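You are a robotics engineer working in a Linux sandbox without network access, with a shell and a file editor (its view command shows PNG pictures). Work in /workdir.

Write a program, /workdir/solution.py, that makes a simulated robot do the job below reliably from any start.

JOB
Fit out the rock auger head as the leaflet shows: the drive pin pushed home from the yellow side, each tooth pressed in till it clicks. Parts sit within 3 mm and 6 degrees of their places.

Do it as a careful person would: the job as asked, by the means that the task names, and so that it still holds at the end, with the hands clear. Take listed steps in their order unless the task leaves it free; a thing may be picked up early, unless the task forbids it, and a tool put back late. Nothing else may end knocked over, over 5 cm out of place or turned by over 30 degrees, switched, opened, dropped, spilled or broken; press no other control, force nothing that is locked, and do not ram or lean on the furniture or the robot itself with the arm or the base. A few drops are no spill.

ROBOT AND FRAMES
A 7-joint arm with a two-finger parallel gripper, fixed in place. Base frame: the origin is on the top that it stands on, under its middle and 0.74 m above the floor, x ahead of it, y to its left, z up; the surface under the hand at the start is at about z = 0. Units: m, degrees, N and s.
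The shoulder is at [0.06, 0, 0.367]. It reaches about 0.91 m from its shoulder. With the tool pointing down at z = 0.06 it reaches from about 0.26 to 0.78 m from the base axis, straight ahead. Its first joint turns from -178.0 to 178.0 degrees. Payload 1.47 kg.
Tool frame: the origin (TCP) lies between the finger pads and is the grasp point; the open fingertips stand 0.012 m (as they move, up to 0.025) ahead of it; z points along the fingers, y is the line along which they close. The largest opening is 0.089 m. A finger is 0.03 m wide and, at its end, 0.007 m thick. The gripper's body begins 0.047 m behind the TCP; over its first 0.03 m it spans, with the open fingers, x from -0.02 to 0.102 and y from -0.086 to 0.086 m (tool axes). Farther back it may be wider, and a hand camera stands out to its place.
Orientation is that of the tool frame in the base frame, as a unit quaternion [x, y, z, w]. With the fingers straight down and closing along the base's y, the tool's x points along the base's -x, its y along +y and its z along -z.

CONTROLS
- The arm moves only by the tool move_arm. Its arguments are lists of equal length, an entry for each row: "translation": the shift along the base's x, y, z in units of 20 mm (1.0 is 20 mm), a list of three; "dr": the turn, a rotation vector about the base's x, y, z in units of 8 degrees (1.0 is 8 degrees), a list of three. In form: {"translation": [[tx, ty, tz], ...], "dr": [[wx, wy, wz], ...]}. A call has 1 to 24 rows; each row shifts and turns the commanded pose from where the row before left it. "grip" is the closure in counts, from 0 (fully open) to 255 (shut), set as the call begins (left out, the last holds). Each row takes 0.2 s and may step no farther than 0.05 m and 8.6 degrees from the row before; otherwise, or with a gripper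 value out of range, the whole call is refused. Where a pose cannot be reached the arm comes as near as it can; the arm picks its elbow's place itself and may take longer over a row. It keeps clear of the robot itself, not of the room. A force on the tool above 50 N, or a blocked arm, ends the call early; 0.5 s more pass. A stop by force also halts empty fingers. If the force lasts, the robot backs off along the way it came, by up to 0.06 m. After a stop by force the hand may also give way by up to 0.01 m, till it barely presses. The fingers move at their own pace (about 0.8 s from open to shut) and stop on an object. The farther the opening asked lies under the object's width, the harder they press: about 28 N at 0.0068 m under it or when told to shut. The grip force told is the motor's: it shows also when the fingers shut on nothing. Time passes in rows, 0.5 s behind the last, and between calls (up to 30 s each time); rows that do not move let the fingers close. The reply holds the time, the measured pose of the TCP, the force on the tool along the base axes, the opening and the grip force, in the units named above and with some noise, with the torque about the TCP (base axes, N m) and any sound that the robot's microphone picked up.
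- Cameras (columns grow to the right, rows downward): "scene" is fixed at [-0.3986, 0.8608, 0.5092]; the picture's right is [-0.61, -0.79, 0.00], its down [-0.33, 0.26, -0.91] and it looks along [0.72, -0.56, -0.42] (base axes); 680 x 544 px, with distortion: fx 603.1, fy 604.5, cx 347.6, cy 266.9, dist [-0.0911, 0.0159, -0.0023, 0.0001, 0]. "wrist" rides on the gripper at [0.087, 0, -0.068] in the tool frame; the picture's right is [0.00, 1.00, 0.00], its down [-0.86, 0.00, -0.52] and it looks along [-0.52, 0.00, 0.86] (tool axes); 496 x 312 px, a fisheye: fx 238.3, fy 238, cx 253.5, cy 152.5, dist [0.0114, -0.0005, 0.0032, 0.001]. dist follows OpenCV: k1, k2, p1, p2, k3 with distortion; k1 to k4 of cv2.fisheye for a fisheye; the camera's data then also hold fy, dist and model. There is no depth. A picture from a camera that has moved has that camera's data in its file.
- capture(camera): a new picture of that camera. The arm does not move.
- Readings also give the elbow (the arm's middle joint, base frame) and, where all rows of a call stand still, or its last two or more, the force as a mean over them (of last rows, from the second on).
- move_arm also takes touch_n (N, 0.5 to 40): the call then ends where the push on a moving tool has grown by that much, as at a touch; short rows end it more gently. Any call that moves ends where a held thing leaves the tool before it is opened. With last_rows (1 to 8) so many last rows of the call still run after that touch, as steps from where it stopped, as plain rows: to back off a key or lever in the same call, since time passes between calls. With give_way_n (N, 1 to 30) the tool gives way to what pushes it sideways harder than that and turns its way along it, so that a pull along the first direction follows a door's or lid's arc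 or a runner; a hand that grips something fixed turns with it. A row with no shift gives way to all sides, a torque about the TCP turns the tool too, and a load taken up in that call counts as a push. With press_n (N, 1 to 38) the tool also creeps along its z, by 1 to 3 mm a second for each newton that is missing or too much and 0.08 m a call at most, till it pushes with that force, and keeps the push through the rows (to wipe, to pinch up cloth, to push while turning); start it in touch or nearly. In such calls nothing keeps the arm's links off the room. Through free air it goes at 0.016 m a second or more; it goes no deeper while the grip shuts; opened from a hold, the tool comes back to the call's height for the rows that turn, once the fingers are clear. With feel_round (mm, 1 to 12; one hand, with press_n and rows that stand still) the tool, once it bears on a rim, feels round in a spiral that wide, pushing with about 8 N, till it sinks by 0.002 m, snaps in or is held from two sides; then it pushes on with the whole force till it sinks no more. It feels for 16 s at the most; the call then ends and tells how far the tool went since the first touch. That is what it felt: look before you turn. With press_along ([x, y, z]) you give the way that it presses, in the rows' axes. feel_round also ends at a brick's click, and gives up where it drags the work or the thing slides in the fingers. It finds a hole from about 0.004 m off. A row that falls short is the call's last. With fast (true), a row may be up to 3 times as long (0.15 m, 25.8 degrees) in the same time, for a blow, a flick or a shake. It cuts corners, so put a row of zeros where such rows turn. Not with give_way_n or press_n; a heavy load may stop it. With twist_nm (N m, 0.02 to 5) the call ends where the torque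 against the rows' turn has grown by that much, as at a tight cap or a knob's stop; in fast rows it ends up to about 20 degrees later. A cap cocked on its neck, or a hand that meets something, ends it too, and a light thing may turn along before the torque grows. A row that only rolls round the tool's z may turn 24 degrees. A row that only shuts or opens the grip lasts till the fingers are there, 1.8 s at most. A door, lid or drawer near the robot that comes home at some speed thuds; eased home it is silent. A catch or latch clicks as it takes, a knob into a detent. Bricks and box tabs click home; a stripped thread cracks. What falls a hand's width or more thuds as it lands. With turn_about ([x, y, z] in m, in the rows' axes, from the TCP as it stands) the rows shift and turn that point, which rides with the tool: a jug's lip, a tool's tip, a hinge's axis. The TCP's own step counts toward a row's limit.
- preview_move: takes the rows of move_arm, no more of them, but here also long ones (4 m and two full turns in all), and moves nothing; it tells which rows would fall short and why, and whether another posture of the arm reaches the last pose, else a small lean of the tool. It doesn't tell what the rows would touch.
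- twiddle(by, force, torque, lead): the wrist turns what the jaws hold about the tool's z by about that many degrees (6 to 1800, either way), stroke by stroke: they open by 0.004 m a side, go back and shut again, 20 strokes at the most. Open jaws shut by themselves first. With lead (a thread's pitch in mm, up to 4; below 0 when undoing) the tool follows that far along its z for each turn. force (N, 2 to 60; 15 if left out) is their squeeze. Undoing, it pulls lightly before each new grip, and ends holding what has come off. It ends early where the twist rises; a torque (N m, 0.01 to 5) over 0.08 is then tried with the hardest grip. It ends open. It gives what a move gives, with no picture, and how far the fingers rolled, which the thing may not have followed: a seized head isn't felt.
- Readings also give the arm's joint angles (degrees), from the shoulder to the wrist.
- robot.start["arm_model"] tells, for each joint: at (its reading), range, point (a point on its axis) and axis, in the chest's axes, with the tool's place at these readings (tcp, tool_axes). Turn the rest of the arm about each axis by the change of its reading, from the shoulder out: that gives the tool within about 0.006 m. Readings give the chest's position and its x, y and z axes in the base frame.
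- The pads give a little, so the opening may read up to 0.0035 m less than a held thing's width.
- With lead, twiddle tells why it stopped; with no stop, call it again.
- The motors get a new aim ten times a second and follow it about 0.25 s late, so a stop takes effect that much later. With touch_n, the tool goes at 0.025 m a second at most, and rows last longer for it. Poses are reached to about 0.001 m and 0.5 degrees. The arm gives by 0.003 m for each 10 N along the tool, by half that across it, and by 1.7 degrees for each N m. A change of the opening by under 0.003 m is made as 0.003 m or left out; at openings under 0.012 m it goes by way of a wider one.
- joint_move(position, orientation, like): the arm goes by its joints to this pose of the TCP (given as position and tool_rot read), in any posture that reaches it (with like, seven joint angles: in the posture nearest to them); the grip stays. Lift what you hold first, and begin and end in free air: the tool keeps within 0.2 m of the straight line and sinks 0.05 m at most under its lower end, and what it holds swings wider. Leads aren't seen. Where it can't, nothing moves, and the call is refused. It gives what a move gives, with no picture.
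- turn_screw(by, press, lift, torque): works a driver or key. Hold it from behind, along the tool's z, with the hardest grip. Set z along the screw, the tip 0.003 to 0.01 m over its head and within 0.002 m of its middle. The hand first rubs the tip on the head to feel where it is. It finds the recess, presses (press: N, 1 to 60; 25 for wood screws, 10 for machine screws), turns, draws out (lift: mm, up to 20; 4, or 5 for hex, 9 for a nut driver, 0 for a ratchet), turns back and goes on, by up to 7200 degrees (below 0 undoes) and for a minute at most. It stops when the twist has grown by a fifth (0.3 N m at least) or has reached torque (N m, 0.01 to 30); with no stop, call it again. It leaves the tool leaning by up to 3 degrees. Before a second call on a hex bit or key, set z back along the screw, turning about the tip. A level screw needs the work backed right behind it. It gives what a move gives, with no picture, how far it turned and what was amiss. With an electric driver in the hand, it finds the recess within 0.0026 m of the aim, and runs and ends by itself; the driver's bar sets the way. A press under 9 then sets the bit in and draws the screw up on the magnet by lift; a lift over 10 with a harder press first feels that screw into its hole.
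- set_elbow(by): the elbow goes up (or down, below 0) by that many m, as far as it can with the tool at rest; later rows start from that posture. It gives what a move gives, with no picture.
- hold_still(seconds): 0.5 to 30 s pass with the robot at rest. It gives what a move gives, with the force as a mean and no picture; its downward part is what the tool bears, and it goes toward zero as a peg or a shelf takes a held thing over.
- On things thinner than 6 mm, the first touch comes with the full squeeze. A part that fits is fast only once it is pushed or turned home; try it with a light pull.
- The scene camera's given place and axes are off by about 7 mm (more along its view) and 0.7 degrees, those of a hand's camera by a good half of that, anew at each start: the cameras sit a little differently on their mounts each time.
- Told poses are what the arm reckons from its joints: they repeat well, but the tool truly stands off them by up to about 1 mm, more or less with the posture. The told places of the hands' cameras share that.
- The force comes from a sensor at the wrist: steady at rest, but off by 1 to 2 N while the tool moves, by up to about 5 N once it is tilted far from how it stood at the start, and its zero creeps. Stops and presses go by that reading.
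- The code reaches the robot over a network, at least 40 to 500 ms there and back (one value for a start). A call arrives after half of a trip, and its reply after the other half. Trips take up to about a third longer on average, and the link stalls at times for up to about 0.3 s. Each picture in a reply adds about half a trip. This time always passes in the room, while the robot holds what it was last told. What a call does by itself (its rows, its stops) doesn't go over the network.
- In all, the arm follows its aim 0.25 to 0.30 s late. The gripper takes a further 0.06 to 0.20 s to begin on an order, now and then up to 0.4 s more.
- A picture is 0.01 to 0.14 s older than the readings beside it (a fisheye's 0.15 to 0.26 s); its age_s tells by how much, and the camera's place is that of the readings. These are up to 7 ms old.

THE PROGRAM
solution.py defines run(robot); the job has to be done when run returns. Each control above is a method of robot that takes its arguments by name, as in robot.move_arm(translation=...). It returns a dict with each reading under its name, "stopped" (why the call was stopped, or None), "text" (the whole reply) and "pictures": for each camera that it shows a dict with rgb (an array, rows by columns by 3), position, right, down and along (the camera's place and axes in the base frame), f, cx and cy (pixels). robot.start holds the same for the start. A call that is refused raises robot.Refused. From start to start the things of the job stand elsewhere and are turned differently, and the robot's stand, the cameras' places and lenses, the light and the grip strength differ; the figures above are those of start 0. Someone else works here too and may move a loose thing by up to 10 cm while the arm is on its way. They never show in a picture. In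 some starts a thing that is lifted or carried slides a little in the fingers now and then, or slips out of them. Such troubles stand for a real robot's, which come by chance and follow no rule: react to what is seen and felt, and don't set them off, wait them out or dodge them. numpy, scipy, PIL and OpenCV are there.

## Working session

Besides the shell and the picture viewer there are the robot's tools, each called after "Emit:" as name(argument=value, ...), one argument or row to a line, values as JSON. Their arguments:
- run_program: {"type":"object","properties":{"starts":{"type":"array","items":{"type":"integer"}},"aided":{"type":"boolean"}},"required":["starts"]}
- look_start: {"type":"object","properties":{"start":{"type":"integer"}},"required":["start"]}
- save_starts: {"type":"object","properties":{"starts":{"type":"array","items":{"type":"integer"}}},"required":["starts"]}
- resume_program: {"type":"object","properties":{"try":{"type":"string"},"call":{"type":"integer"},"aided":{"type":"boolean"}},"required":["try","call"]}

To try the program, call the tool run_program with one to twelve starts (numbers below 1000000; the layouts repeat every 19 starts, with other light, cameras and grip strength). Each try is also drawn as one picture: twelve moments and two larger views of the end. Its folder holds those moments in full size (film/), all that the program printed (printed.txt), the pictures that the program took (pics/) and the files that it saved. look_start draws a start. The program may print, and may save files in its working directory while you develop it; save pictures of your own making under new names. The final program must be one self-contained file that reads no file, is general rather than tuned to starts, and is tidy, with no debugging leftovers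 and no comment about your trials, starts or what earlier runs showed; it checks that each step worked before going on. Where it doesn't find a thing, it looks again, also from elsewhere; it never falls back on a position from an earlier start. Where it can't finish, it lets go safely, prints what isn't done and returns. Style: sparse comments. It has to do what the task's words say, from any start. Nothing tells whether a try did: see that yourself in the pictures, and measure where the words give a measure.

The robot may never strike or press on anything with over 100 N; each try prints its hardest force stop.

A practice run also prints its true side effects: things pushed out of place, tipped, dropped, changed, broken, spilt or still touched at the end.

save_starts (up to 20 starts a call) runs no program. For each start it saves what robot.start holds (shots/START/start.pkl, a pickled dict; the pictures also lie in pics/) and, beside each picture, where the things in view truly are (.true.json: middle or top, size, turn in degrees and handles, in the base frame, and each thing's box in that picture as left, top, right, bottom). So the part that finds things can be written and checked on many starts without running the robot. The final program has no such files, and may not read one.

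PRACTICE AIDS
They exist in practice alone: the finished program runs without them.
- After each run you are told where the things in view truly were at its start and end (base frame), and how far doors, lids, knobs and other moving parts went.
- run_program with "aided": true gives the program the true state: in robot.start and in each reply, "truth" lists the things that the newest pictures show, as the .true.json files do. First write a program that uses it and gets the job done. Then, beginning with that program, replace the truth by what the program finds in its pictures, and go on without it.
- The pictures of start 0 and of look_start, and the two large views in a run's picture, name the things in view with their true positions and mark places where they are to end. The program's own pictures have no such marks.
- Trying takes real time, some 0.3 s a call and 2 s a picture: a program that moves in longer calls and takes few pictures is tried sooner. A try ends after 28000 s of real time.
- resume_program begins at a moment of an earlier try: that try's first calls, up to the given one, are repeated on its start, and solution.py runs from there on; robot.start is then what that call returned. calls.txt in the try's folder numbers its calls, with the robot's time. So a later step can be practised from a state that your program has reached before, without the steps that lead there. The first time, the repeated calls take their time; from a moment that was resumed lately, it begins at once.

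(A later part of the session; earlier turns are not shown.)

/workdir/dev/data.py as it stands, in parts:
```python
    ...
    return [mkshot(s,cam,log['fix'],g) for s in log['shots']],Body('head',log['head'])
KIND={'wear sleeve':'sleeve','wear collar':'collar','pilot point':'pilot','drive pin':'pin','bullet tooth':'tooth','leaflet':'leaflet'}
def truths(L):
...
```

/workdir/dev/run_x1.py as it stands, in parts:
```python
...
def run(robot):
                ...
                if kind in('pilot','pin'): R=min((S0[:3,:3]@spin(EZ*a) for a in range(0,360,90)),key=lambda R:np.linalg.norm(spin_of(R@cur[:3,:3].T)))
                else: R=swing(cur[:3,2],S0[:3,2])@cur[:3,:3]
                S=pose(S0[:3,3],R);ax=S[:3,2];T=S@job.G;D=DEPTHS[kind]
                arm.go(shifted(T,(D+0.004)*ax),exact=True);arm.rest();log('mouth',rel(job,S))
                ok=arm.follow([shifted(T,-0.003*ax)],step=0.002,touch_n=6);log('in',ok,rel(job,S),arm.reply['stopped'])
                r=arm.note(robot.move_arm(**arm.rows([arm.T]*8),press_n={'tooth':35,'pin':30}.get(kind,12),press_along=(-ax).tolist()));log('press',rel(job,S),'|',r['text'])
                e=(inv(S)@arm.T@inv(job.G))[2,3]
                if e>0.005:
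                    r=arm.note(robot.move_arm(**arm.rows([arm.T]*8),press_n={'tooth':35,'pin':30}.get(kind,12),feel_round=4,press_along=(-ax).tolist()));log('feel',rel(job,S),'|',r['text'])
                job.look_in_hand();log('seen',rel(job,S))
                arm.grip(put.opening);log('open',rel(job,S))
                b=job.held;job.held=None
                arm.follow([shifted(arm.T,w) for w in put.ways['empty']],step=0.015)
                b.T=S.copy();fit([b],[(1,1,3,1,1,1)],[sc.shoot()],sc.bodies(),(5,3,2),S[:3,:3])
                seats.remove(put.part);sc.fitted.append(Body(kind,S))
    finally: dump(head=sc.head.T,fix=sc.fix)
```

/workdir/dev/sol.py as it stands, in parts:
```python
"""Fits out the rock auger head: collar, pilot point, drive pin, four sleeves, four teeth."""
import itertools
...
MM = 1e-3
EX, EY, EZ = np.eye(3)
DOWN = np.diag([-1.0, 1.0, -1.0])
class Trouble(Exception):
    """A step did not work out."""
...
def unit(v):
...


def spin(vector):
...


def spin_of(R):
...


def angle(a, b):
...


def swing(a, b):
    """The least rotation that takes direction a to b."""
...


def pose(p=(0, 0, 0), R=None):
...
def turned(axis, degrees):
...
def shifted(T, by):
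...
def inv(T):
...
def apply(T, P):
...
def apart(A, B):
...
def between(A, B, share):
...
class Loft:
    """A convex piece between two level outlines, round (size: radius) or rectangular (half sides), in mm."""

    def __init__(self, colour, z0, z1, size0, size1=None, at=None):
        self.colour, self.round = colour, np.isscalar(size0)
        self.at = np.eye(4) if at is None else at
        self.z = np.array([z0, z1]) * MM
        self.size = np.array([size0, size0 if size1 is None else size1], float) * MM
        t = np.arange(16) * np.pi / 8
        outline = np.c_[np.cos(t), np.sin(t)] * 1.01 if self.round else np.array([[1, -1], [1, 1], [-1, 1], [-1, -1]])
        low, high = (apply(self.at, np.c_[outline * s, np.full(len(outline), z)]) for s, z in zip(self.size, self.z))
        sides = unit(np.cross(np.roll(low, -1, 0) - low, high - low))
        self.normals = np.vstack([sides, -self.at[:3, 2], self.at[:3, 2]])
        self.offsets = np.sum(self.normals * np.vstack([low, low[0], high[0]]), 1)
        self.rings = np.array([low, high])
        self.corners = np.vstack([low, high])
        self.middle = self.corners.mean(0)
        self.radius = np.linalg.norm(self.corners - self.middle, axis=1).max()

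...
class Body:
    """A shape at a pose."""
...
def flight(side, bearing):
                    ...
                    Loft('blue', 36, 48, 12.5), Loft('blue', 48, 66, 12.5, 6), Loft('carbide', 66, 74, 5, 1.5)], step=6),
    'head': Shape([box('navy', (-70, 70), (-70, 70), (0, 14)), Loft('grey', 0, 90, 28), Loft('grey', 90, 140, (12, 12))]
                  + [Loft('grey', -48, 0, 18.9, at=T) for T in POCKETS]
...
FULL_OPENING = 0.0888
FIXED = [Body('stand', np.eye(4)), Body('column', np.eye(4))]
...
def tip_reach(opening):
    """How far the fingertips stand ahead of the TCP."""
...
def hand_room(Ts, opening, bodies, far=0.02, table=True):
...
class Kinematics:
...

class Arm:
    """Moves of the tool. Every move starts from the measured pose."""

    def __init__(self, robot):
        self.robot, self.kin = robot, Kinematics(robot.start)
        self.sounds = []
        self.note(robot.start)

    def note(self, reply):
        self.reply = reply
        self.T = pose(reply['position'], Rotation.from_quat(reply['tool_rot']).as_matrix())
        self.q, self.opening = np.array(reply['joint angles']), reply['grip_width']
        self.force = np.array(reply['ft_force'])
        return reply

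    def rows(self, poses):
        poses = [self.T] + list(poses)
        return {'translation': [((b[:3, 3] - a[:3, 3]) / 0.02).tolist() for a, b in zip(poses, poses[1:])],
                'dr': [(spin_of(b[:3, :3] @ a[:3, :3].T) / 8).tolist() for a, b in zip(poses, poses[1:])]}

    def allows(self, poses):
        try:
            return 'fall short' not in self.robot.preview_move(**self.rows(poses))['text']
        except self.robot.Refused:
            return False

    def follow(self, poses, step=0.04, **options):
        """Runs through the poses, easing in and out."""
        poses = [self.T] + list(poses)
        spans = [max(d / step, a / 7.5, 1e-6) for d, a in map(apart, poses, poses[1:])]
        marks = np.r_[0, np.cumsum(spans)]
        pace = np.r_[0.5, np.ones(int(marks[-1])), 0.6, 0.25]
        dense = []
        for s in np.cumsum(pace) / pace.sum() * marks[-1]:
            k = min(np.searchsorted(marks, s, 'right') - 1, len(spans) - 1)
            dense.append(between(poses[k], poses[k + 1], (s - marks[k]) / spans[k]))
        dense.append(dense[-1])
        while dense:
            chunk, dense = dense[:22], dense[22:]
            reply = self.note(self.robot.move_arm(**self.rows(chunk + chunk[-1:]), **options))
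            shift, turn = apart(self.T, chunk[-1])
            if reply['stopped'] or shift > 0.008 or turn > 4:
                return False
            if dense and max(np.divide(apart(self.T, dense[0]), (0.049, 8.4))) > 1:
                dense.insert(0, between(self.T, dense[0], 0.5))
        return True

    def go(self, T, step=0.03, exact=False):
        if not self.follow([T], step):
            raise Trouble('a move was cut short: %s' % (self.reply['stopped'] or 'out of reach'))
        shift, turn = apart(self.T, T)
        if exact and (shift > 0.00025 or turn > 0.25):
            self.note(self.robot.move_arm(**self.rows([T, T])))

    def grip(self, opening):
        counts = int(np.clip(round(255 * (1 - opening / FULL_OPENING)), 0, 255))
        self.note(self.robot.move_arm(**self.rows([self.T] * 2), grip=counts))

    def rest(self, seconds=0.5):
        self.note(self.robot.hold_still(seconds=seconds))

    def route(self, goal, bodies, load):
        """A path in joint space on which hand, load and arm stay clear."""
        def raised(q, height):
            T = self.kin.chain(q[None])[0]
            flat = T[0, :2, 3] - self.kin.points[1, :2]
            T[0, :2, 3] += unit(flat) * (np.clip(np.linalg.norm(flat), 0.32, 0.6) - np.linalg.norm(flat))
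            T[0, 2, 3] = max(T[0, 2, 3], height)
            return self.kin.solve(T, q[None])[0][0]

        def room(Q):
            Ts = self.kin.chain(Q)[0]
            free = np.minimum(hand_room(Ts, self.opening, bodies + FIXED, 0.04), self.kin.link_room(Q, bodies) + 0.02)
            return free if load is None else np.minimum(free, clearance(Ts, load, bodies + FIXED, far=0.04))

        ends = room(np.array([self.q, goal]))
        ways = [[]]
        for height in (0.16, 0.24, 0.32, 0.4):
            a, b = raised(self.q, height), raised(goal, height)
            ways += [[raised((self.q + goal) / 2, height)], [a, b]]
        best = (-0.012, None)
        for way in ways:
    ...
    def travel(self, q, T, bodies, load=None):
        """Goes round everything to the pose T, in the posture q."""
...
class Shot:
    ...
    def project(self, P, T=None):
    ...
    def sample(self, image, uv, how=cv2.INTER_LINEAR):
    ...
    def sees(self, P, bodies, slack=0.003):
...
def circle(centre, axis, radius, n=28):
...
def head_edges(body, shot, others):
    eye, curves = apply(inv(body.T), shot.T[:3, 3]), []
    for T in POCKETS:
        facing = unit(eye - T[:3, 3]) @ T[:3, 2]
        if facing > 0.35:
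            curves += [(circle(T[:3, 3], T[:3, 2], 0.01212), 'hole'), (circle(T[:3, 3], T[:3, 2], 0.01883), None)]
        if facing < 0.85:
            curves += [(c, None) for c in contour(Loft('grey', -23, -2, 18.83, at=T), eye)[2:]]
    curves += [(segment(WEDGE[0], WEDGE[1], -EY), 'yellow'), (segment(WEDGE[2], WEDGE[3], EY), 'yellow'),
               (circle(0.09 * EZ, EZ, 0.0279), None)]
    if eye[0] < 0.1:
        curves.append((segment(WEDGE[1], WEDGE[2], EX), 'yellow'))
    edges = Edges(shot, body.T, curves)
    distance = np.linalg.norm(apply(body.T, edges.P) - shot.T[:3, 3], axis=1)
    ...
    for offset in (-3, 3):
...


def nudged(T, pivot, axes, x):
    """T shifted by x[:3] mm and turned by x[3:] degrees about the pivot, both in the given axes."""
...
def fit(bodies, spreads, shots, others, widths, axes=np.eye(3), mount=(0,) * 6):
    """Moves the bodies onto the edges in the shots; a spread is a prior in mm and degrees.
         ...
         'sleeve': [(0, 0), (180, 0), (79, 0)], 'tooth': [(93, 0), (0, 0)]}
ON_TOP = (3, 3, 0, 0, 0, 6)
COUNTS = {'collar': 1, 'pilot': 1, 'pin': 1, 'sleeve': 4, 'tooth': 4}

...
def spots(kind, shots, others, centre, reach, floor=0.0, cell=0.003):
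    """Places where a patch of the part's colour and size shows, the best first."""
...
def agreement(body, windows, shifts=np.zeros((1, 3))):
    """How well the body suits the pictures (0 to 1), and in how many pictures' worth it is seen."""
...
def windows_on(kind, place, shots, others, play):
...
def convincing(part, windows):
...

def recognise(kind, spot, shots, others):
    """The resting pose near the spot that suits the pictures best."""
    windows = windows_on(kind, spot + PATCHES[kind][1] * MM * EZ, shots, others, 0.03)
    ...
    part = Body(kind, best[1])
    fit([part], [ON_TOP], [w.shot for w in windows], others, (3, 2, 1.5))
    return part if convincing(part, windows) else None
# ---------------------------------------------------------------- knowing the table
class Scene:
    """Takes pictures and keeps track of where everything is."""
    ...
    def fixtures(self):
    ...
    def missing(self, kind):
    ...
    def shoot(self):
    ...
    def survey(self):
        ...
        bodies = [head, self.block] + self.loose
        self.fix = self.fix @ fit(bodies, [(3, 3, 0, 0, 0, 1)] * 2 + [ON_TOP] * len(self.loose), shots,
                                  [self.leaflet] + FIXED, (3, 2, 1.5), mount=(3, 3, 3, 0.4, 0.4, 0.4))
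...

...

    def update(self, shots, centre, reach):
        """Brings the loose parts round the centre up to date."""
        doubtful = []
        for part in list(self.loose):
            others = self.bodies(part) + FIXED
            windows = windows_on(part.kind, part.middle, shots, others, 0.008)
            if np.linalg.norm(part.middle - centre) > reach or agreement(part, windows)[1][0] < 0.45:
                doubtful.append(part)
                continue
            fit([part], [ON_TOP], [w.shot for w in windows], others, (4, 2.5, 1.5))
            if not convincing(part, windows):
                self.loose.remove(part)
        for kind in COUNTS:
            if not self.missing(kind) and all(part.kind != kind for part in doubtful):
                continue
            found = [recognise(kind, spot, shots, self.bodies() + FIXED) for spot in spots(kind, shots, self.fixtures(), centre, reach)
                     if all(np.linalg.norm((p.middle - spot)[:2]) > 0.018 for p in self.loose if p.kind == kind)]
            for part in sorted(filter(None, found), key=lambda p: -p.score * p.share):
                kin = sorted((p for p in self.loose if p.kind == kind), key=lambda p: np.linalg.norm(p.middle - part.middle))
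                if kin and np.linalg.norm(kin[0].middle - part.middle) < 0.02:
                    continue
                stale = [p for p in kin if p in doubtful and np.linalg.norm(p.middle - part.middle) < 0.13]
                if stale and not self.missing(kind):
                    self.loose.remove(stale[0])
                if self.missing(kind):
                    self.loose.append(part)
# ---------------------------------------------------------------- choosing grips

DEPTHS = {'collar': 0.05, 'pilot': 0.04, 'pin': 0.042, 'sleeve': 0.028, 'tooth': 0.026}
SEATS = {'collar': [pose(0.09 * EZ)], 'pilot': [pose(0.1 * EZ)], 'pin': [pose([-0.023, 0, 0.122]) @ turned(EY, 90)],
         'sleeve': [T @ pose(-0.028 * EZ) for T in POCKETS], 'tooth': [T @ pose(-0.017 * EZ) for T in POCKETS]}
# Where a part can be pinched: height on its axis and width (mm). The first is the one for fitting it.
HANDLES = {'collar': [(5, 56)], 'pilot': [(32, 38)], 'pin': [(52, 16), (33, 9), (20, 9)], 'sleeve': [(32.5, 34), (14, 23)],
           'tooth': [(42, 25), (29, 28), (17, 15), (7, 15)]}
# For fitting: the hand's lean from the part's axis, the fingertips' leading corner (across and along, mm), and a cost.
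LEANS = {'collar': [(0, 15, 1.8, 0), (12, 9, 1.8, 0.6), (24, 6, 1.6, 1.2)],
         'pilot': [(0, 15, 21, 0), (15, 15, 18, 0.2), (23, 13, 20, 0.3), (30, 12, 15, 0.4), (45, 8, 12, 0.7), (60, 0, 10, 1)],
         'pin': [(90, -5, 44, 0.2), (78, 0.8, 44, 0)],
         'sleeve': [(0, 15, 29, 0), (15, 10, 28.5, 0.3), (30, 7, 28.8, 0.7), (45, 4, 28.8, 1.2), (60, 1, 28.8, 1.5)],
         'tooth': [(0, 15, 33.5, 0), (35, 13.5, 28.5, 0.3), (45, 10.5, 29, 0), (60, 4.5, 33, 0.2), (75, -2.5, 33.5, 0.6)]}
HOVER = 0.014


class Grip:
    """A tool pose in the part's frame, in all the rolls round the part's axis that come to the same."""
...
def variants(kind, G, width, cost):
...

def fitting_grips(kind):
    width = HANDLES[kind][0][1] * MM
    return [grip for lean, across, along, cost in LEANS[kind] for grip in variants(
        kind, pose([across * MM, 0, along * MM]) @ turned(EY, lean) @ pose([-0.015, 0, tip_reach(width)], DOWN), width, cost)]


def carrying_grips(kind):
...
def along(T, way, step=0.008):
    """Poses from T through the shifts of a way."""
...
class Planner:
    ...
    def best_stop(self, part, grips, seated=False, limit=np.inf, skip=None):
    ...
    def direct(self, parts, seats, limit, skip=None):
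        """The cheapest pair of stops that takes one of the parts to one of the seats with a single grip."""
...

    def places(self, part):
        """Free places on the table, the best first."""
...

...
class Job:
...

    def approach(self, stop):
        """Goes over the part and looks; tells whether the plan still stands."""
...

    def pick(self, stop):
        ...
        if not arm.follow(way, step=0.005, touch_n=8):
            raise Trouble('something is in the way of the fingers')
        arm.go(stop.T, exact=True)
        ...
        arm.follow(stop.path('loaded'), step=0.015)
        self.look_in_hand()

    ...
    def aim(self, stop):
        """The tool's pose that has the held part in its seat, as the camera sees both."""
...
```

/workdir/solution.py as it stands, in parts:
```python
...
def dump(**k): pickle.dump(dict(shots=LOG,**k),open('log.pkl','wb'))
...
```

```bash
cd /workdir/dev; cat t_plan2.py; cat t_plan.py | head -30; cd ..; cat runs/009_start15/calls.txt | sed -n 1,12p | cut -c1-200
```

```text
from t_plan import *
def nm(s): return '%d%s w%d c%.1f'%(round(angle(-s.G[:3,2],EZ)),'ts'[int(s.G[2,0]<-1e-6)],s.width*1e3,s.cost)
for L in [int(a) for a in sys.argv[1:]] or range(19):
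    arm,sc,pl=world(L);t=time.time();out=[]
    pts=np.array([b.middle[:2] for b in sc.loose+[sc.head,sc.block]],np.float32);hull=cv2.convexHull(pts)
    sc.ground=np.array([(x,y,0) for x in np.arange(-.2,.9,.02) for y in np.arange(-.9,.9,.02) if cv2.pointPolygonTest(hull,(x,y),False)>0])
    for kind in COUNTS:
        seats=[Body(kind,sc.head.T@S) for S in SEATS[kind]];n=0
        while seats and n<10:
            n+=1;parts=[p for p in sc.loose if p.kind==kind]
            d=pl.direct(parts,seats,2.0)
            if d:
                sc.loose.remove(d[0].part);seats.remove(d[1].part);sc.fitted.append(d[1].part)
                if d[0].cost>1.2: out.append(kind[:3]+' '+nm(d[0]))
                continue
            cg=carrying_grips(kind)
            picks=[s for s in [pl.best_stop(p,cg) for p in parts] if s]
            if not picks: out.append('**NONE %s %s'%(kind,[p.middle[:2] for p in parts]));break
            s=min(picks,key=lambda s:s.cost);put=pl.set_down(s.part,Grip(kind,s.G,s.width),seats)
            out.append('MOVE %s (%.2f,%.2f) %s -> %s'%(kind[:3],*s.part.middle[:2],nm(s),put and '(%.2f,%.2f) c%.1f'%(*put.part.middle[:2],put.cost)))
            if not put: break
            s.part.T=put.part.T
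    print(L,'%.0fs'%(time.time()-t),' | '.join(out),flush=True)
from data import *
import time,types
P=pickle.load(open('parts.pkl','rb'));FX=pickle.load(open('fx.pkl','rb'))
def world(L):
    f,H,B,Lf=FX[L];st=geo.start(L)
    rb=types.SimpleNamespace(start=st);arm=Arm(rb);sc=Scene(rb,arm)
    sc.head,sc.block,sc.leaflet=Body('head',H),Body('block',B),Body('leaflet',Lf)
    sc.loose=[Body(k,T) for k,T in P[L]];return arm,sc,Planner(arm,sc)
if __name__=='__main__':
  for L in [int(a) for a in sys.argv[1:]] or range(19):
    arm,sc,pl=world(L);t=time.time();print('L',L)
    for kind in COUNTS:
        G=list(grips(kind));names=[('%d%s'%(g[0],'ts'[f]))+(str(r) if kind=='pilot' else '') for g in GRIPS[kind] for f in range(1+(g[0]>0)) for r in range(1+(kind=='pilot'))]
        def row(stops): return ' '.join('%s:%.1f'%(n,s.cost+c) for n,s,(_,c) in zip(names,stops,G) if s)
        parts=[p for p in sc.loose if p.kind==kind]
        for p in parts:
            print('  pick',kind,p.middle[:2],row([pl.best_stop(p,r,sc.bodies(p)) for r,c in G]))
        for p in parts: sc.loose.remove(p)
        new=[Body(kind,sc.head.T@S) for S in SEATS[kind]]
        for b in new:
            print('  seat',kind,row([pl.best_stop(b,r,sc.bodies()+[o for o in new if o is not b],True) for r,c in G]))
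        sc.fitted+=new
    print('%.0fs'%(time.time()-t),flush=True)
1 0.8 s preview_move
2 6.0 s move_arm
3 6.5 s capture
4 7.5 s preview_move
5 10.6 s move_arm
6 11.1 s capture
7 11.9 s preview_move
8 16.4 s move_arm
9 18.2 s joint_move
10 18.7 s capture
11 19.6 s preview_move
12 23.4 s move_arm
```

```bash
cd /workdir/src; cp -r ../src ../tmp/src_v1; python3 - <<'E'
import re
def sub(f,a,b,n=1):
    s=open(f).read(); assert s.count(a)>=1,(f,a); open(f,'w').write(s.replace(a,b) if n==0 else s.replace(a,b,n))
sub('p2_shapes.py',"Loft('grey', 0, 90, 28), Loft('grey', 90, 140, (12, 12))","Loft('grey', 0, 92, 28), Loft('grey', 92, 140, (12, 12))")
sub('p4_vision.py',"circle(0.09 * EZ, EZ, 0.0279)","circle(0.092 * EZ, EZ, 0.0279)")
sub('p7_plan.py',"""DEPTHS = {'collar': 0.05, 'pilot': 0.04,""","""DEPTHS = {'collar': 0.048, 'pilot': 0.038,""")
sub('p7_plan.py',"""[pose(0.09 * EZ)], 'pilot': [pose(0.1 * EZ)], 'pin': [pose([-0.023, 0, 0.122])""","""[pose(0.092 * EZ)], 'pilot': [pose(0.102 * EZ)], 'pin': [pose([-0.023, 0, 0.124])""")
s=open('p3_arm.py').read()
a=s.index('class Arm:');b=s.index('    def route(')
s=s[:a]+'''class Arm:
    """Moves of the tool. T is its measured pose, aim the pose that it was last sent to."""

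    def __init__(self, robot):
        self.robot, self.kin = robot, Kinematics(robot.start)
        self.clicks = 0
        self.note(robot.start)
        self.aim, self.arrivals = self.T, 1

    def note(self, reply):
        self.reply = reply
        self.T = pose(reply['position'], Rotation.from_quat(reply['tool_rot']).as_matrix())
        self.q, self.opening = np.array(reply['joint angles']), reply['grip_width']
        self.clicks += any(word in str(reply.get('heard', '')) for word in ('snap', 'click'))

    def rows(self, poses):
        poses = [self.aim] + list(poses)
        return {'translation': [((b[:3, 3] - a[:3, 3]) / 0.02).tolist() for a, b in zip(poses, poses[1:])],
                'dr': [(spin_of(b[:3, :3] @ a[:3, :3].T) / 8).tolist() for a, b in zip(poses, poses[1:])]}

    def allows(self, poses):
        try:
            return 'fall short' not in self.robot.preview_move(**self.rows(poses))['text']
        except self.robot.Refused:
            return False

    def send(self, poses, **options):
        """One call of rows; tells whether the tool got there. The scatter of arrivals is averaged out of the aim."""
        self.note(self.robot.move_arm(**self.rows(poses + poses[-1:]), **options))
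        shift, turn = apart(self.T, poses[-1])
        self.arrivals = 1 if self.reply['stopped'] or shift > 0.003 or turn > 2 else min(self.arrivals + 1, 4)
        self.aim = between(poses[-1], self.T, 1 / self.arrivals)
        return not self.reply['stopped'] and shift < 0.008 and turn < 4

    def follow(self, poses, step=0.04, **options):
        """Runs through the poses, easing in and out."""
        poses = [self.aim] + list(poses)
        spans = [max(d / step, a / 7.5, 1e-6) for d, a in map(apart, poses, poses[1:])]
        marks = np.r_[0, np.cumsum(spans)]
        pace = np.r_[0.5, np.ones(int(marks[-1])), 0.6, 0.25]
        dense = []
        for s in np.cumsum(pace) / pace.sum() * marks[-1]:
            k = min(np.searchsorted(marks, s, 'right') - 1, len(spans) - 1)
            dense.append(between(poses[k], poses[k + 1], (s - marks[k]) / spans[k]))
        while dense:
            chunk, dense = dense[:23], dense[23:]
            if not self.send(chunk, **options):
                return False
            if dense and max(np.divide(apart(self.aim, dense[0]), (0.049, 8.4))) > 1:
                dense.insert(0, between(self.aim, dense[0], 0.5))
        return True

    def go(self, poses, step=0.02, **options):
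        if not self.follow(poses, step, **options):
            raise Trouble('a move was cut short (%s)' % (self.reply['stopped'] or 'out of reach'))

    def touch(self, poses, force=4, step=0.003):
        """Runs through the poses till something is met; tells whether it was."""
        return not self.follow(poses, step, touch_n=force)

    def press(self, direction, force, seconds, **options):
        self.note(self.robot.move_arm(**self.rows([self.aim] * round(seconds / 0.2)), press_n=force,
                                      press_along=direction.tolist(), **options))
        self.aim, self.arrivals = self.T, 1

    def ease(self, direction):
        """Takes the push off after a press."""
        self.press(direction, 1.5, 1.4, give_way_n=2)

    def grip(self, opening):
        counts = int(np.clip(round(255 * (1 - opening / FULL_OPENING)), 0, 255))
        self.note(self.robot.move_arm(**self.rows([self.aim] * 2), grip=counts))

'''+s[b:]
s=s.replace('''        except self.robot.Refused:
            return False
        return not self.reply['stopped']
''','''        except self.robot.Refused:
            return
        self.aim, self.arrivals = (T, 3) if apart(self.T, T)[0] < 0.003 else (self.T, 1)
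''')
open('p3_arm.py','w').write(s)

s=open('p5_finding.py').read()
s=s.replace('''def recognise(kind, spot, shots, others):
    """The resting pose near the spot that suits the pictures best."""''','''def face_holes(pilot, shots, others):
    """Turns the pilot point by a quarter if the pictures show its cross hole in the other pair of faces."""
    vote = 0
    for shot, quarter in itertools.product(shots, range(4)):
        T = pilot.T @ turned(EZ, 90 * quarter) @ pose([0.019, 0, 0.022])
        hole, face = (apply(T, circle(np.zeros(3), EX, r, 12)[0]) for r in (0.0025, 0.011))
        to = shot.T[:3, 3] - T[:3, 3]
        pixels = 0.011 * shot.focal[0] * (to @ T[:3, 0]) / (to @ to)
        seen = shot.sees(face, others)
        if pixels > 3 and seen.sum() > 5 and shot.sees(hole, others).all():
            inner, outer = (shot.sample(shot.rgb, shot.project(P[None]))[0] for P in (hole, face[seen]))
            outer = np.median(outer, 0)
            contrast = np.linalg.norm(inner - outer, axis=1).mean() / np.linalg.norm(outer)
            vote += (-1) ** quarter * np.clip(contrast / 0.2 - 1, -1, 1) * pixels
    if vote < 0:
        pilot.T = pilot.T @ turned(EZ, 90)


def best_fit(part, starts, spread, shots, others, axes):
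    """Fits the part from several poses (each with a handicap) and keeps the best."""
    trials = []
    for T, handicap in starts:
        trial = Body(part.kind, T)
        fit([trial], [spread], shots, others, (5, 3, 2, 1.5), axes)
        trials.append((trial.count / (trial.count / max(trial.share, 0.01) + 10) - handicap, len(trials), trial))
    best = max(trials)[2]
    part.T, part.share, part.count = best.T, best.share, best.count


def recognise(kind, spot, shots, others, spread=ON_TOP):
    """The resting pose near the spot that suits the pictures best."""''')
s=s.replace('''    fit([part], [ON_TOP], [w.shot for w in windows], others, (3, 2, 1.5))
    return part if''','''    part.spread = spread
    fit([part], [spread], [w.shot for w in windows], others, (3, 2, 1.5) if spread is ON_TOP else (7, 5, 4, 3, 2, 1.5))
    if kind == 'pilot':
        face_holes(part, shots, others)
    return part if''')
s=s.replace("ON_TOP = (3, 3, 0, 0, 0, 6)\n","ON_TOP, ASKEW = (3, 3, 0, 0, 0, 6), (4, 4, 5, 8, 8, 8)\n")
open('p5_finding.py','w').write(s)

s=open('p6_scene.py').read()
a=s.index('    def update(')
s=s[:a]+'''    def update(self, shots, centre, reach):
        """Brings the loose parts round the centre up to date; returns those that the pictures confirm."""
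        unseen, confirmed = [], []
        for part in list(self.loose):
            others, trial = self.bodies(part) + FIXED, Body(part.kind, part.T)
            windows = windows_on(part.kind, part.middle, shots, others, 0.008)
            score, seen = (v[0] for v in agreement(part, windows))
            if np.linalg.norm(part.middle - centre) > reach or seen < 0.5:
                unseen.append(part)
                continue
            fit([trial], [part.spread if len(windows) > 1 else ON_TOP], [w.shot for w in windows], others, (4, 2.5, 1.5))
            if convincing(trial, windows) and trial.score > score - 0.05:
                if trial.count > 30:
                    part.T = trial.T
                if part.kind == 'pilot':
                    face_holes(part, shots, others)
                confirmed.append(part)
            elif score < 0.55:
                self.loose.remove(part)
        for kind in COUNTS:
            if self.missing(kind) or any(part.kind == kind for part in unseen):
                confirmed += self.discover(kind, shots, spots(kind, shots, self.fixtures(), centre, reach), unseen)
        return confirmed

    def discover(self, kind, shots, places, unseen=(), spread=ON_TOP):
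        """Adds the parts that show at the places, in the stead of missing ones or of unseen ones nearby."""
        found = [recognise(kind, spot, shots, self.bodies() + FIXED, spread) for spot in places
                 if all(np.linalg.norm((p.middle - spot)[:2]) > 0.018 for p in self.loose + self.fitted if p.kind == kind)]
        added = []
        for part in sorted(filter(None, found), key=lambda p: -p.score * p.share):
            kin = sorted((p for p in self.loose if p.kind == kind), key=lambda p: np.linalg.norm(p.middle - part.middle))
            if kin and np.linalg.norm(kin[0].middle - part.middle) < 0.02:
                continue
            stale = [p for p in kin if p in unseen and np.linalg.norm(p.middle - part.middle) < 0.13]
            if stale and not self.missing(kind):
                self.loose.remove(stale[0])
            if self.missing(kind):
                self.loose.append(part)
                added.append(part)
        return added

    def search(self, kind, near=None):
        """Looks for a part that is missing: where it was last, on the head, all over the table, under the flight."""
        centre, lacking, shots = self.head.T[:3, 3], self.missing(kind), []
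        sides = [spin(EZ * a) @ self.head.T[:3, 0] for a in (0, 90, -90, 45, -45, 135, -135)]
        rounds = [[] if near is None else [(near * [1, 1, 0], 0.32, -EZ)],
                  [(centre + 0.06 * (side + EZ), 0.3, -side - 2 * EZ) for side in sides[:3]],
                  [(centre + 0.28 * side, 0.45, -EZ) for side in sides[:3] + sides[5:]],
                  [(centre + 0.09 * side, 0.28, -side - EZ) for side in sides]]
        for views in filter(None, rounds):
            for view in views:
                try:
                    shots.append(self.view(*view))
                except Trouble:
                    continue
            self.update(shots, centre, 0.65)
            for floor in (0.066, 0.014) if len(shots) > 2 else ():
                if self.missing(kind) >= lacking:
                    self.discover(kind, shots, spots(kind, shots, self.fitted, centre, 0.12, floor), spread=ASKEW)
            if self.missing(kind) < lacking:
                return True
        return False

    def standing_out(self, seat, shots):
        """How far a part stands out of its seat, or None if it does not show there."""
        part = Body(seat.kind, seat.T)
        starts = [(shifted(seat.T, gap * seat.axis), 2 * gap) for gap in np.arange(0, DEPTHS[seat.kind], 0.004)]
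        best_fit(part, starts, (0.7, 0.7, 3, 0.7, 0.7, 1), shots, self.bodies(seat), seat.T[:3, :3])
        return (part.middle - seat.middle) @ seat.axis if part.share > 0.4 and part.count > 12 else None

'''
s=s.replace("[ON_TOP] * len(self.loose)","[ON_TOP] * len(self.loose)")
open('p6_scene.py','w').write(s)

s=open('p7_plan.py').read()
s=s.replace('''HOVER = 0.014
''','''# The same for pushing on a part's end with the shut fingers.
PUSHES = {'pilot': [(0, 15, 86, 0)], 'pin': [(75, -3, 62, 0.1), (60, -2, 62, 0), (45, -1, 62, 0), (25, 0, 62, 0)],
          'sleeve': [(0, 15, 37, 0), (15, 12, 37, 0.5)], 'tooth': [(0, 15, 74, 0), (12, 14.7, 71, 0.6)]}
HOVER = 0.014
''')
s=s.replace('''def fitting_grips(kind):
    width = HANDLES[kind][0][1] * MM
    return [grip for lean, across, along, cost in LEANS[kind] for grip in variants(
        kind, pose([across * MM, 0, along * MM]) @ turned(EY, lean) @ pose([-0.015, 0, tip_reach(width)], DOWN), width, cost)]
''','''def leaning_grips(kind, leans, width, aside=0.0):
    return [grip for lean, across, height, cost in leans for grip in variants(
        kind, pose([across * MM, aside, height * MM]) @ turned(EY, lean) @ pose([-0.015, 0, tip_reach(width)], DOWN), width, cost)]


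def fitting_grips(kind):
    return leaning_grips(kind, LEANS[kind], HANDLES[kind][0][1] * MM)


def pushing_grips(kind):
    return leaning_grips(kind, PUSHES[kind], 0.0, 0.003 * (kind in ('pilot', 'tooth')))


def squared(G):
    """The grip as the closing fingers leave it: the part midway between the pads and square to them."""
    P = inv(G)
    height = -P[:3, 3] @ P[:3, 2]
    R = swing(P[:3, 2], P[:3, 2] * [1, 0, 1]) @ P[:3, :3]
    R = swing(max((*R.T[:2], *-R.T[:2]), key=lambda face: face[1]), EY) @ R
    return inv(pose((P[:3, 3] + height * P[:3, 2]) * [1, 0, 1] - height * R[:, 2], R))
''')
s=s.replace('''    def places(self, part):''','''    def pick(self, kind, seats):
        """A stop for taking up a part: to fit it, else to lay it anew, else a neighbour that is in the way."""
        parts = [p for p in self.scene.loose if p.kind == kind]
        pair = self.direct(parts, seats, 2.0)
        if pair:
            return pair[0]
        near = sorted((p for p in self.scene.loose if p.kind != kind), key=lambda p: min(apart(p.T, q.T)[0] for q in parts))
        for group in [parts] + [[p] for p in near[:2] if min(apart(p.T, q.T)[0] for q in parts) < 0.12]:
            stops = [stop for stop in (self.best_stop(p, carrying_grips(p.kind)) for p in group) if stop]
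            if stops:
                return min(stops, key=lambda s: s.cost)
        self.failed.clear()
        raise Trouble('no grip on the %s can be reached' % kind)

    def put(self, grip, seats):
        """The best stop, with its seat, for fitting a held part; it may have to be let go a little short."""
        for short in (0, 0.003, 0.006):
            stops = [(self.best_stop(Body(seat.kind, shifted(seat.T, short * seat.axis)), [grip], True, 3.5), seat) for seat in seats]
            if any(stop for stop, _ in stops):
                return min((pair for pair in stops if pair[0]), key=lambda pair: pair[0].cost)
        return None, None

    def places(self, part):''')
open('p7_plan.py','w').write(s)
E
cat > p8_job.py <<'E'
# ---------------------------------------------------------------- the job

NAMES = {'collar': 'wear collar', 'pilot': 'pilot point', 'pin': 'drive pin', 'sleeve': 'wear sleeve', 'tooth': 'tooth'}
PUSH_FITS = ('pin', 'tooth')
SEATED = 0.002


class Job:
    def __init__(self, robot):
        self.robot, self.arm = robot, Arm(robot)
        self.scene = Scene(robot, self.arm)
        self.planner = Planner(self.arm, self.scene)
        self.held = self.G = self.width = self.last_seen = None
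        self.misses, self.way_out, self.seats, self.home = 0, [], [], []

    def open_seats(self, kind):
        return [seat for seat in self.seats if seat.kind == kind and seat not in self.scene.fitted]

    def unfinished(self):
        return {kind: n - sum(seat.kind == kind for seat in self.home) for kind, n in COUNTS.items()}

    def work(self):
        self.persist(self.scene.survey, 3)
        self.seats = [Body(kind, self.scene.head.T @ S) for kind in COUNTS for S in SEATS[kind]]
        for kind, count in COUNTS.items():
            self.persist(lambda: self.fit_all(kind), 8 + 4 * count)

    def persist(self, step, tries):
        for left in reversed(range(tries)):
            try:
                return step()
            except (Trouble, self.robot.Refused) as trouble:
                print('Trying again:' if left else 'Giving up:', trouble)
                self.recover()
        raise Trouble('too many tries')

    def fit_all(self, kind):
        for _ in range(12 * COUNTS[kind]):
            unsure = [seat for seat in self.scene.fitted if seat not in self.home]
            if self.held:
                self.deliver(kind)
            elif unsure:
                self.drive_home(unsure[0])
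            elif self.open_seats(kind):
                self.fetch(kind)
            else:
                return
        raise Trouble('no headway with the ' + NAMES[kind])

    def recover(self):
        """Backs out of where the hand is and notes a part that has left the fingers."""
        arm = self.arm
        if self.held and not self.holding():
            self.last_seen, self.held = (self.held.kind, arm.T[:3, 3]), None
        if self.way_out:
            arm.touch(self.way_out, 25, 0.005)
        elif hand_room(arm.T[None], arm.opening, self.scene.bodies())[0] < 0.01:
            arm.touch([shifted(arm.aim, 0.04 * EZ)], 10, 0.005)
        self.way_out = []

    def leave(self, **options):
        self.arm.go(self.way_out, 0.01, **options)
        self.way_out = []

    # -- taking up

    def fetch(self, kind):
        scene, arm = self.scene, self.arm
        if self.last_seen and scene.missing(self.last_seen[0]):
            arm.grip(0.06)
            scene.search(*self.last_seen)
        self.last_seen = None
        if not any(part.kind == kind for part in scene.loose) and not scene.search(kind):
            raise Trouble('the %s was not found' % NAMES[kind])
        stop = self.planner.pick(kind, self.open_seats(kind))
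        if self.approach(stop):
            self.take(stop)

    def approach(self, stop):
        """Goes over the part and looks; tells whether the grip is still good."""
        arm, scene, part = self.arm, self.scene, stop.part
        planned, self.last_seen = part.T, (part.kind, part.middle)
        arm.grip(stop.opening)
        self.reach(stop, 'empty')
        if part not in scene.update([scene.shoot()], part.middle, 0.2) and part in scene.loose:
            scene.update([scene.view(part.middle, 0.24)], part.middle, 0.2)
            if part in scene.loose and apart(part.T, planned)[0] < 0.005:
                self.reach(stop, 'empty')
        shift, turn = apart(part.T, planned)
        if part not in scene.loose or shift > 0.005 or turn > 8:
            return False
        stop.T = part.T @ stop.G
        path = np.concatenate([stop.T[None], along(stop.T, stop.ways['empty'])])
        return hand_room(path, stop.opening, scene.bodies(part), table=False).min() > 0.0003

    def reach(self, stop, way):
        """Travels to where the way to a stop begins."""
        path = stop.path(way)[::-1]
        load = apply(inv(self.G), self.held.shape.points) if self.held else None
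        try:
            self.arm.travel(stop.postures[way], path[0], self.scene.bodies(), load)
            if not self.arm.allows(path[1:] + [stop.T]):
                raise Trouble('the arm cannot reach in there')
        except Trouble:
            if not self.held or self.holding():
                self.planner.failed.append(stop.T)
            raise

    def take(self, stop):
        arm, part = self.arm, stop.part
        self.way_out = stop.path('empty')
        if arm.touch(self.way_out[-2::-1] + [stop.T], 7, 0.005) and apart(arm.T, stop.T)[0] > 0.0025:
            self.planner.failed.append(stop.T)
            raise Trouble('something is in the way of the fingers')
        arm.grip(0)
        if abs(arm.opening - stop.width) > 0.0045:
            arm.grip(stop.opening)
            raise Trouble('the %s was missed' % NAMES[part.kind])
        self.scene.loose.remove(part)
        self.held, self.G, self.width, self.misses = part, squared(inv(part.T) @ arm.T), arm.opening, 0
        self.way_out = stop.path('loaded')
        self.leave(touch_n=15)
        self.look_in_hand()

    def holding(self):
        return self.arm.opening > 0.004

    def look_in_hand(self):
        """Measures how the held part sits in the fingers; returns the picture."""
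        arm, part = self.arm, self.held
        if not self.holding():
            raise Trouble('the %s has slipped out' % NAMES[part.kind])
        shot, others, axes = self.scene.shoot(), self.scene.bodies(), arm.T[:3, :3]
        T, pads = arm.T @ inv(self.G), apply(arm.T, (tip_reach(arm.opening) - 0.008) * EZ)
        down = unit(-EZ @ axes * [1, 0, 1])
        starts = [(T, 0)] + [(nudged(T, pads, axes, np.r_[slide * down, 0, tilt, 0]), 0.08 + 0.004 * (slide + abs(tilt)))
                             for slide in (0, 4, 8, 12) for tilt in (0, -8, 8)]
        best_fit(part, starts, (1.5, 0.5, 1.5, 0.3, 3, 0.3), [shot], others, axes)
        if part.share < 0.3:
            part.T = T
        if part.kind == 'pilot':
            face_holes(part, [shot], others)
        self.G, self.width = inv(part.T) @ arm.T, arm.opening
        return shot

    # -- putting in

    def deliver(self, kind):
        part = self.held
        grip = Grip(part.kind, self.G, self.width)
        stop, seat = self.planner.put(grip, self.open_seats(kind)) if part.kind == kind and self.misses < 3 else (None, None)
        if stop:
            self.insert(stop, seat)
        else:
            self.set_down(self.planner.set_down(part, grip, self.open_seats(kind) if part.kind == kind else []))

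    def carry(self, stop):
        """Carries the part to a stop and looks; returns the picture and how the tool has shifted on the part."""
        before = self.G
        self.reach(stop, 'loaded')
        shot = self.look_in_hand()
        shift, turn = apart(before, self.G)
        if shift > 0.004 or turn > 7:
            raise Trouble('the %s has slid in the fingers' % NAMES[self.held.kind])
        return shot, inv(before) @ self.G

    def let_go(self, stop):
        self.arm.grip(stop.opening)
        self.held, self.way_out = None, [shifted(self.arm.aim, shift) for shift in stop.ways['empty']]
        self.leave()

    def set_down(self, stop):
        if stop is None:
            raise Trouble('no place to set the %s down' % NAMES[self.held.kind])
        arm, scene, part = self.arm, self.scene, self.held
        shot, slide = self.carry(stop)
        stop.T = stop.T @ slide
        self.way_out = stop.path('loaded')
        arm.touch(self.way_out[-2::-1] + [shifted(stop.T, 0.004 * EZ), shifted(stop.T, -0.004 * EZ)], 3, 0.004)
        if not self.holding() or apart(arm.T, stop.T)[0] > 0.008:
            self.planner.failed.append(stop.T)
            raise Trouble('the %s did not come down on the table' % NAMES[part.kind])
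        part.T, part.spread = stop.part.T, ON_TOP
        scene.loose.append(part)
        self.last_seen = (part.kind, part.middle)
        self.let_go(stop)
        scene.update([scene.shoot()], part.middle, 0.2)

    def head_shift(self, shot):
        """Where the head seems to be from this posture of the arm, against where it was found."""
        head = Body('head', self.scene.head.T)
        fit([head], [(1, 1, 1, 0, 0, 0)], [shot], self.scene.fitted + [self.held] * bool(self.held), (3, 2, 1.5))
        return head.middle - self.scene.head.middle

    def insert(self, stop, seat):
        arm, kind, axis, depth = self.arm, seat.kind, seat.axis, DEPTHS[seat.kind]
        shot, slide = self.carry(stop)
        T = shifted(stop.T @ slide, seat.middle - stop.part.middle + self.head_shift(shot))

        def gap():
            if not self.holding():
                raise Trouble('the %s has slipped out' % NAMES[kind])
            return (arm.T[:3, 3] - T[:3, 3]) @ axis

        self.misses += 1
        self.way_out = [shifted(T, (depth + HOVER) * axis)]
        clicks = arm.clicks
        arm.go([shifted(T, (depth + 0.005) * axis)])
        arm.touch([shifted(T, -0.003 * axis)])
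        if gap() > SEATED:
            arm.press(-axis, 10, 4, give_way_n=2)
            if gap() > 0.008:
                arm.press(-axis, 14, 1, feel_round=4)
            arm.ease(-axis)
        if gap() > 0.4 * depth:
            raise Trouble('the %s did not go in' % NAMES[kind])
        if kind in PUSH_FITS and arm.clicks == clicks:
            arm.press(-axis, 22, 2.4, give_way_n=3)
            arm.ease(-axis)
        self.scene.fitted.append(seat)
        seat.clicked = arm.clicks > clicks
        self.let_go(stop)
        self.check(seat, self.scene.shoot())

    def check(self, seat, shot):
        """Counts the part as home if it shows in its seat, and has clicked where it must."""
        seat.gap = self.scene.standing_out(seat, [shot])
        if seat.gap is not None and seat.gap < SEATED and (seat.clicked or seat.kind not in PUSH_FITS):
            self.home.append(seat)

    def drive_home(self, seat):
        """Pushes on a part's end with the shut fingers."""
        arm, scene, axis = self.arm, self.scene, seat.axis
        stop = self.planner.best_stop(seat, pushing_grips(seat.kind), True) if seat.kind in PUSHES else None
        if stop is None:
            self.home.append(seat)
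            return
        arm.grip(0)
        self.reach(stop, 'loaded')
        shot = scene.shoot()
        T = shifted(stop.T, self.head_shift(shot))
        seat.gap = scene.standing_out(seat, [shot])
        self.way_out, clicks = stop.path('loaded'), arm.clicks
        arm.touch([shifted(T, -0.006 * axis)], 4, 0.004)
        for force in (20, 38) if seat.kind in PUSH_FITS else (15,):
            if arm.clicks == clicks:
                arm.press(-axis, force, 2.4)
        seat.clicked |= arm.clicks > clicks
        arm.ease(-axis)
        seat.gap = (arm.T[:3, 3] - T[:3, 3]) @ axis
        self.leave()
        self.home.append(seat)


def run(robot):
    job = Job(robot)
    try:
        job.work()
    except Trouble as trouble:
        print('Stopped:', trouble, job.unfinished())
E
cd ../dev; cat > hook.py <<'E'


# ---- dev hooks
import pickle, time, traceback
LOG=[];JOB=[None];_out=open('log.txt','w');TRUTH=[None]
np.set_printoptions(precision=2,suppress=True,linewidth=200)
def log(*a):
    print('%6.1f'%(JOB[0].arm.reply['time_s'] if JOB[0] else 0),*a,file=_out,flush=True)
def wrap(cls,name,after=None,before=None):
    f=getattr(cls,name)
    def g(self,*a,**k):
        st=before(self,*a,**k) if before else None
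        r=f(self,*a,**k)
        if after: after(self,r,st,*a,**k)
        return r
    setattr(cls,name,g)
def _shot(self,s,st):
    j=JOB[0]
    LOG.append(dict(raw=np.clip(s.raw+.5,0,255).astype(np.uint8),told=s.told,T=s.T,tool=s.tool,opening=s.opening,gain=self.gain,t=self.arm.reply['time_s'],
      bodies=[(b.kind,b.T.copy()) for b in self.bodies()],nfit=len(self.fitted),held=j and j.held and (j.held.kind,j.G.copy()),truth=TRUTH[0]))
wrap(Scene,'shoot',_shot)
def sid(): return '#%d'%(len(LOG)-1)
def _init(self,r,st,robot):
    JOB[0]=self
wrap(Job,'__init__',_init)
def _note(self,r,st,reply):
    if reply.get('heard'): log('   HEARD',reply['heard'])
    if reply.get('stopped') and 'as much as was asked' not in reply['stopped']: log('   STOPPED',reply['stopped'][:110],self.T[:3,3],self.opening)
wrap(Arm,'note',_note)
REF=[None]
def rel():
    a=JOB[0].arm
    if REF[0] is None: return ''
    T,S=REF[0];R=S[:3,:3]
    return 'p%s r%s F%s w%.1f'%(np.round((a.T[:3,3]-T[:3,3])@R*1e3,1),np.round(spin_of(a.T[:3,:3]@T[:3,:3].T)@R,1),np.round(np.array(a.reply['ft_force'])@R,0),a.opening*1e3)
def _hs(self,r,st,shot): 
    HS[0]=r;log('   head shift',r*1e3)
HS=[np.zeros(3)];wrap(Job,'head_shift',_hs)
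def _touch_b(self,poses,force=4,step=0.003):
    if CUR[0] is not None and force==4: REF[0]=(shifted(poses[-1],CUR[0][1]*CUR[0][0].axis),CUR[0][0].T)
wrap(Arm,'touch',lambda self,r,st,*a,**k: log('   touch',r,rel()) if CUR[0] is not None else (log('   touch',a[1:],r,'%.1f'%(1e3*apart(self.T,a[0][-1])[0])) if r else None),_touch_b)
wrap(Arm,'press',lambda self,r,st,d,f,s,**k: log('   press',f,'feel' if 'feel_round' in k else '',rel()))
CUR=[None]
def _ins(self,stop,seat): CUR[0]=(seat,0.003);REF[0]=None;log('INSERT',seat.kind,self.seats.index(seat),'cost %.1f short %.0f'%(stop.cost,1e3*np.linalg.norm(seat.middle-stop.part.middle)))
def _clr(self,*a,**k): CUR[0]=None
wrap(Job,'insert',_clr,_ins)
def _dh(self,seat): CUR[0]=(seat,0.006);REF[0]=None;log('DRIVE',seat.kind,self.seats.index(seat))
wrap(Job,'drive_home',_clr,_dh)
wrap(Job,'recover',None,lambda self:(_clr(self),log('RECOVER',traceback.format_exc().strip().split('\n')[-1][:150])))
def _ap_b(self,stop):
    log('PICK',stop.part.kind,stop.part.middle,'lean %d%s w%.0f cost %.1f'%(round(angle(-stop.G[:3,2],EZ)),'ts'[int(stop.G[2,0]<-1e-6)],stop.width*1e3,stop.cost));return stop.part.T
wrap(Job,'approach',lambda self,r,T,stop: log('   looked',sid(),r,'%.1fmm %.1fdeg'%(apart(T,stop.part.T)[0]*1e3,apart(T,stop.part.T)[1]),'' if stop.part in self.scene.loose else 'GONE',len(self.scene.loose)),_ap_b)
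def _lh(self,r,G):
    E=inv(self.G)@G;m=self.held.shape.middle
    LOG[-1]['G']=self.G.copy()
    log('   in hand',sid(),np.round((apply(inv(self.G),m)-apply(inv(G),m))*1e3,1),np.round(spin_of(E[:3,:3]),1),'%.2f %d w%.1f'%(self.held.share,self.held.count,self.arm.opening*1e3))
wrap(Job,'look_in_hand',_lh,lambda self:self.G)
wrap(Job,'set_down',None,lambda self,stop: log('SETDOWN',stop and (stop.part.middle,round(stop.cost,1))))
wrap(Scene,'standing_out',lambda self,r,st,seat,shots: log('   standing',seat.kind,sid(),None if r is None else '%.1f'%(r*1e3)))
wrap(Scene,'survey',lambda self,r,st: log('SURVEY',len(self.loose)))
wrap(Scene,'search',lambda self,r,st,*a: log('SEARCHED',a,r,sid(),[p.middle for p in self.loose if p.kind==a[0]]))
_run=run
def run(robot):
    cap=robot.capture
    class R:
        def __getattr__(s,n): return getattr(robot,n)
        def capture(s,**k):
            r=cap(**k);TRUTH[0]=r.get('truth');return r
    try: _run(R())
    finally:
        j=JOB[0];log('END',j.unfinished(),'cpu %.0f'%time.process_time())
        pickle.dump(dict(shots=LOG,head=j.scene.head and j.scene.head.T,fix=j.scene.fix),open('log.pkl','wb'))
E
cat > mk.sh <<'E'
#!/bin/bash
cd /workdir/dev; ./build.sh; cat sol.py hook.py $1 > ../solution.py; python3 -m py_compile ../solution.py; python3 -m pyflakes sol.py 2>/dev/null
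E
chmod +x mk.sh; ./mk.sh
```

```text
(no output)
```

Emit:
run_program(
  starts=[15],
)

```text
start 15: the program ran to its end; ended at 774 s after 334 calls; force stops 0; side effects: none; picture: runs/012_start15/film.png
truly, at the start (base frame, m): wear sleeve middle [0.552, 0.444, 0.019], turned 42.0 degrees; wear sleeve middle [0.429, 0.4, 0.019], turned 140.0 degrees; wear sleeve middle [0.665, 0.137, 0.019], turned 72.0 degrees; wear sleeve middle [0.529, 0.334, 0.019], turned 128.0 degrees; wear collar middle [0.679, 0.319, 0.005], turned 116.0 degrees; pilot point middle [0.286, 0.104, 0.043], turned 81.0 degrees; drive pin middle [0.355, 0.198, 0.007], turned -155.0 degrees; bullet tooth middle [0.487, -0.097, 0.014], turned -71.0 degrees; bullet tooth middle [0.469, 0.028, 0.014], turned -21.0 degrees; bullet tooth middle [0.347, 0.31, 0.014], turned 44.0 degrees; bullet tooth middle [0.455, 0.282, 0.014], turned 26.0 degrees
truly, at the end (base frame, m): wear sleeve middle [0.519, 0.112, 0.111], turned 158.0 degrees; wear sleeve middle [0.613, 0.213, 0.111], turned 67.0 degrees; wear sleeve middle [0.555, 0.228, 0.111], turned -157.0 degrees; wear sleeve middle [0.462, 0.127, 0.111], turned 64.0 degrees; wear collar middle [0.537, 0.169, 0.097], turned -9.0 degrees; pilot point middle [0.537, 0.169, 0.145], turned 45.0 degrees; drive pin middle [0.532, 0.175, 0.122], turned -135.0 degrees; bullet tooth middle [0.466, 0.117, 0.138], turned 70.0 degrees; bullet tooth middle [0.529, 0.107, 0.138], turned 112.0 degrees; bullet tooth middle [0.546, 0.233, 0.138], turned -16.0 degrees; bullet tooth middle [0.608, 0.222, 0.138], turned -50.0 degrees; leaflet middle [0.773, 0.031, 0.133], turned -135.0 degrees
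Trying again: the tooth has slid in the fingers
```

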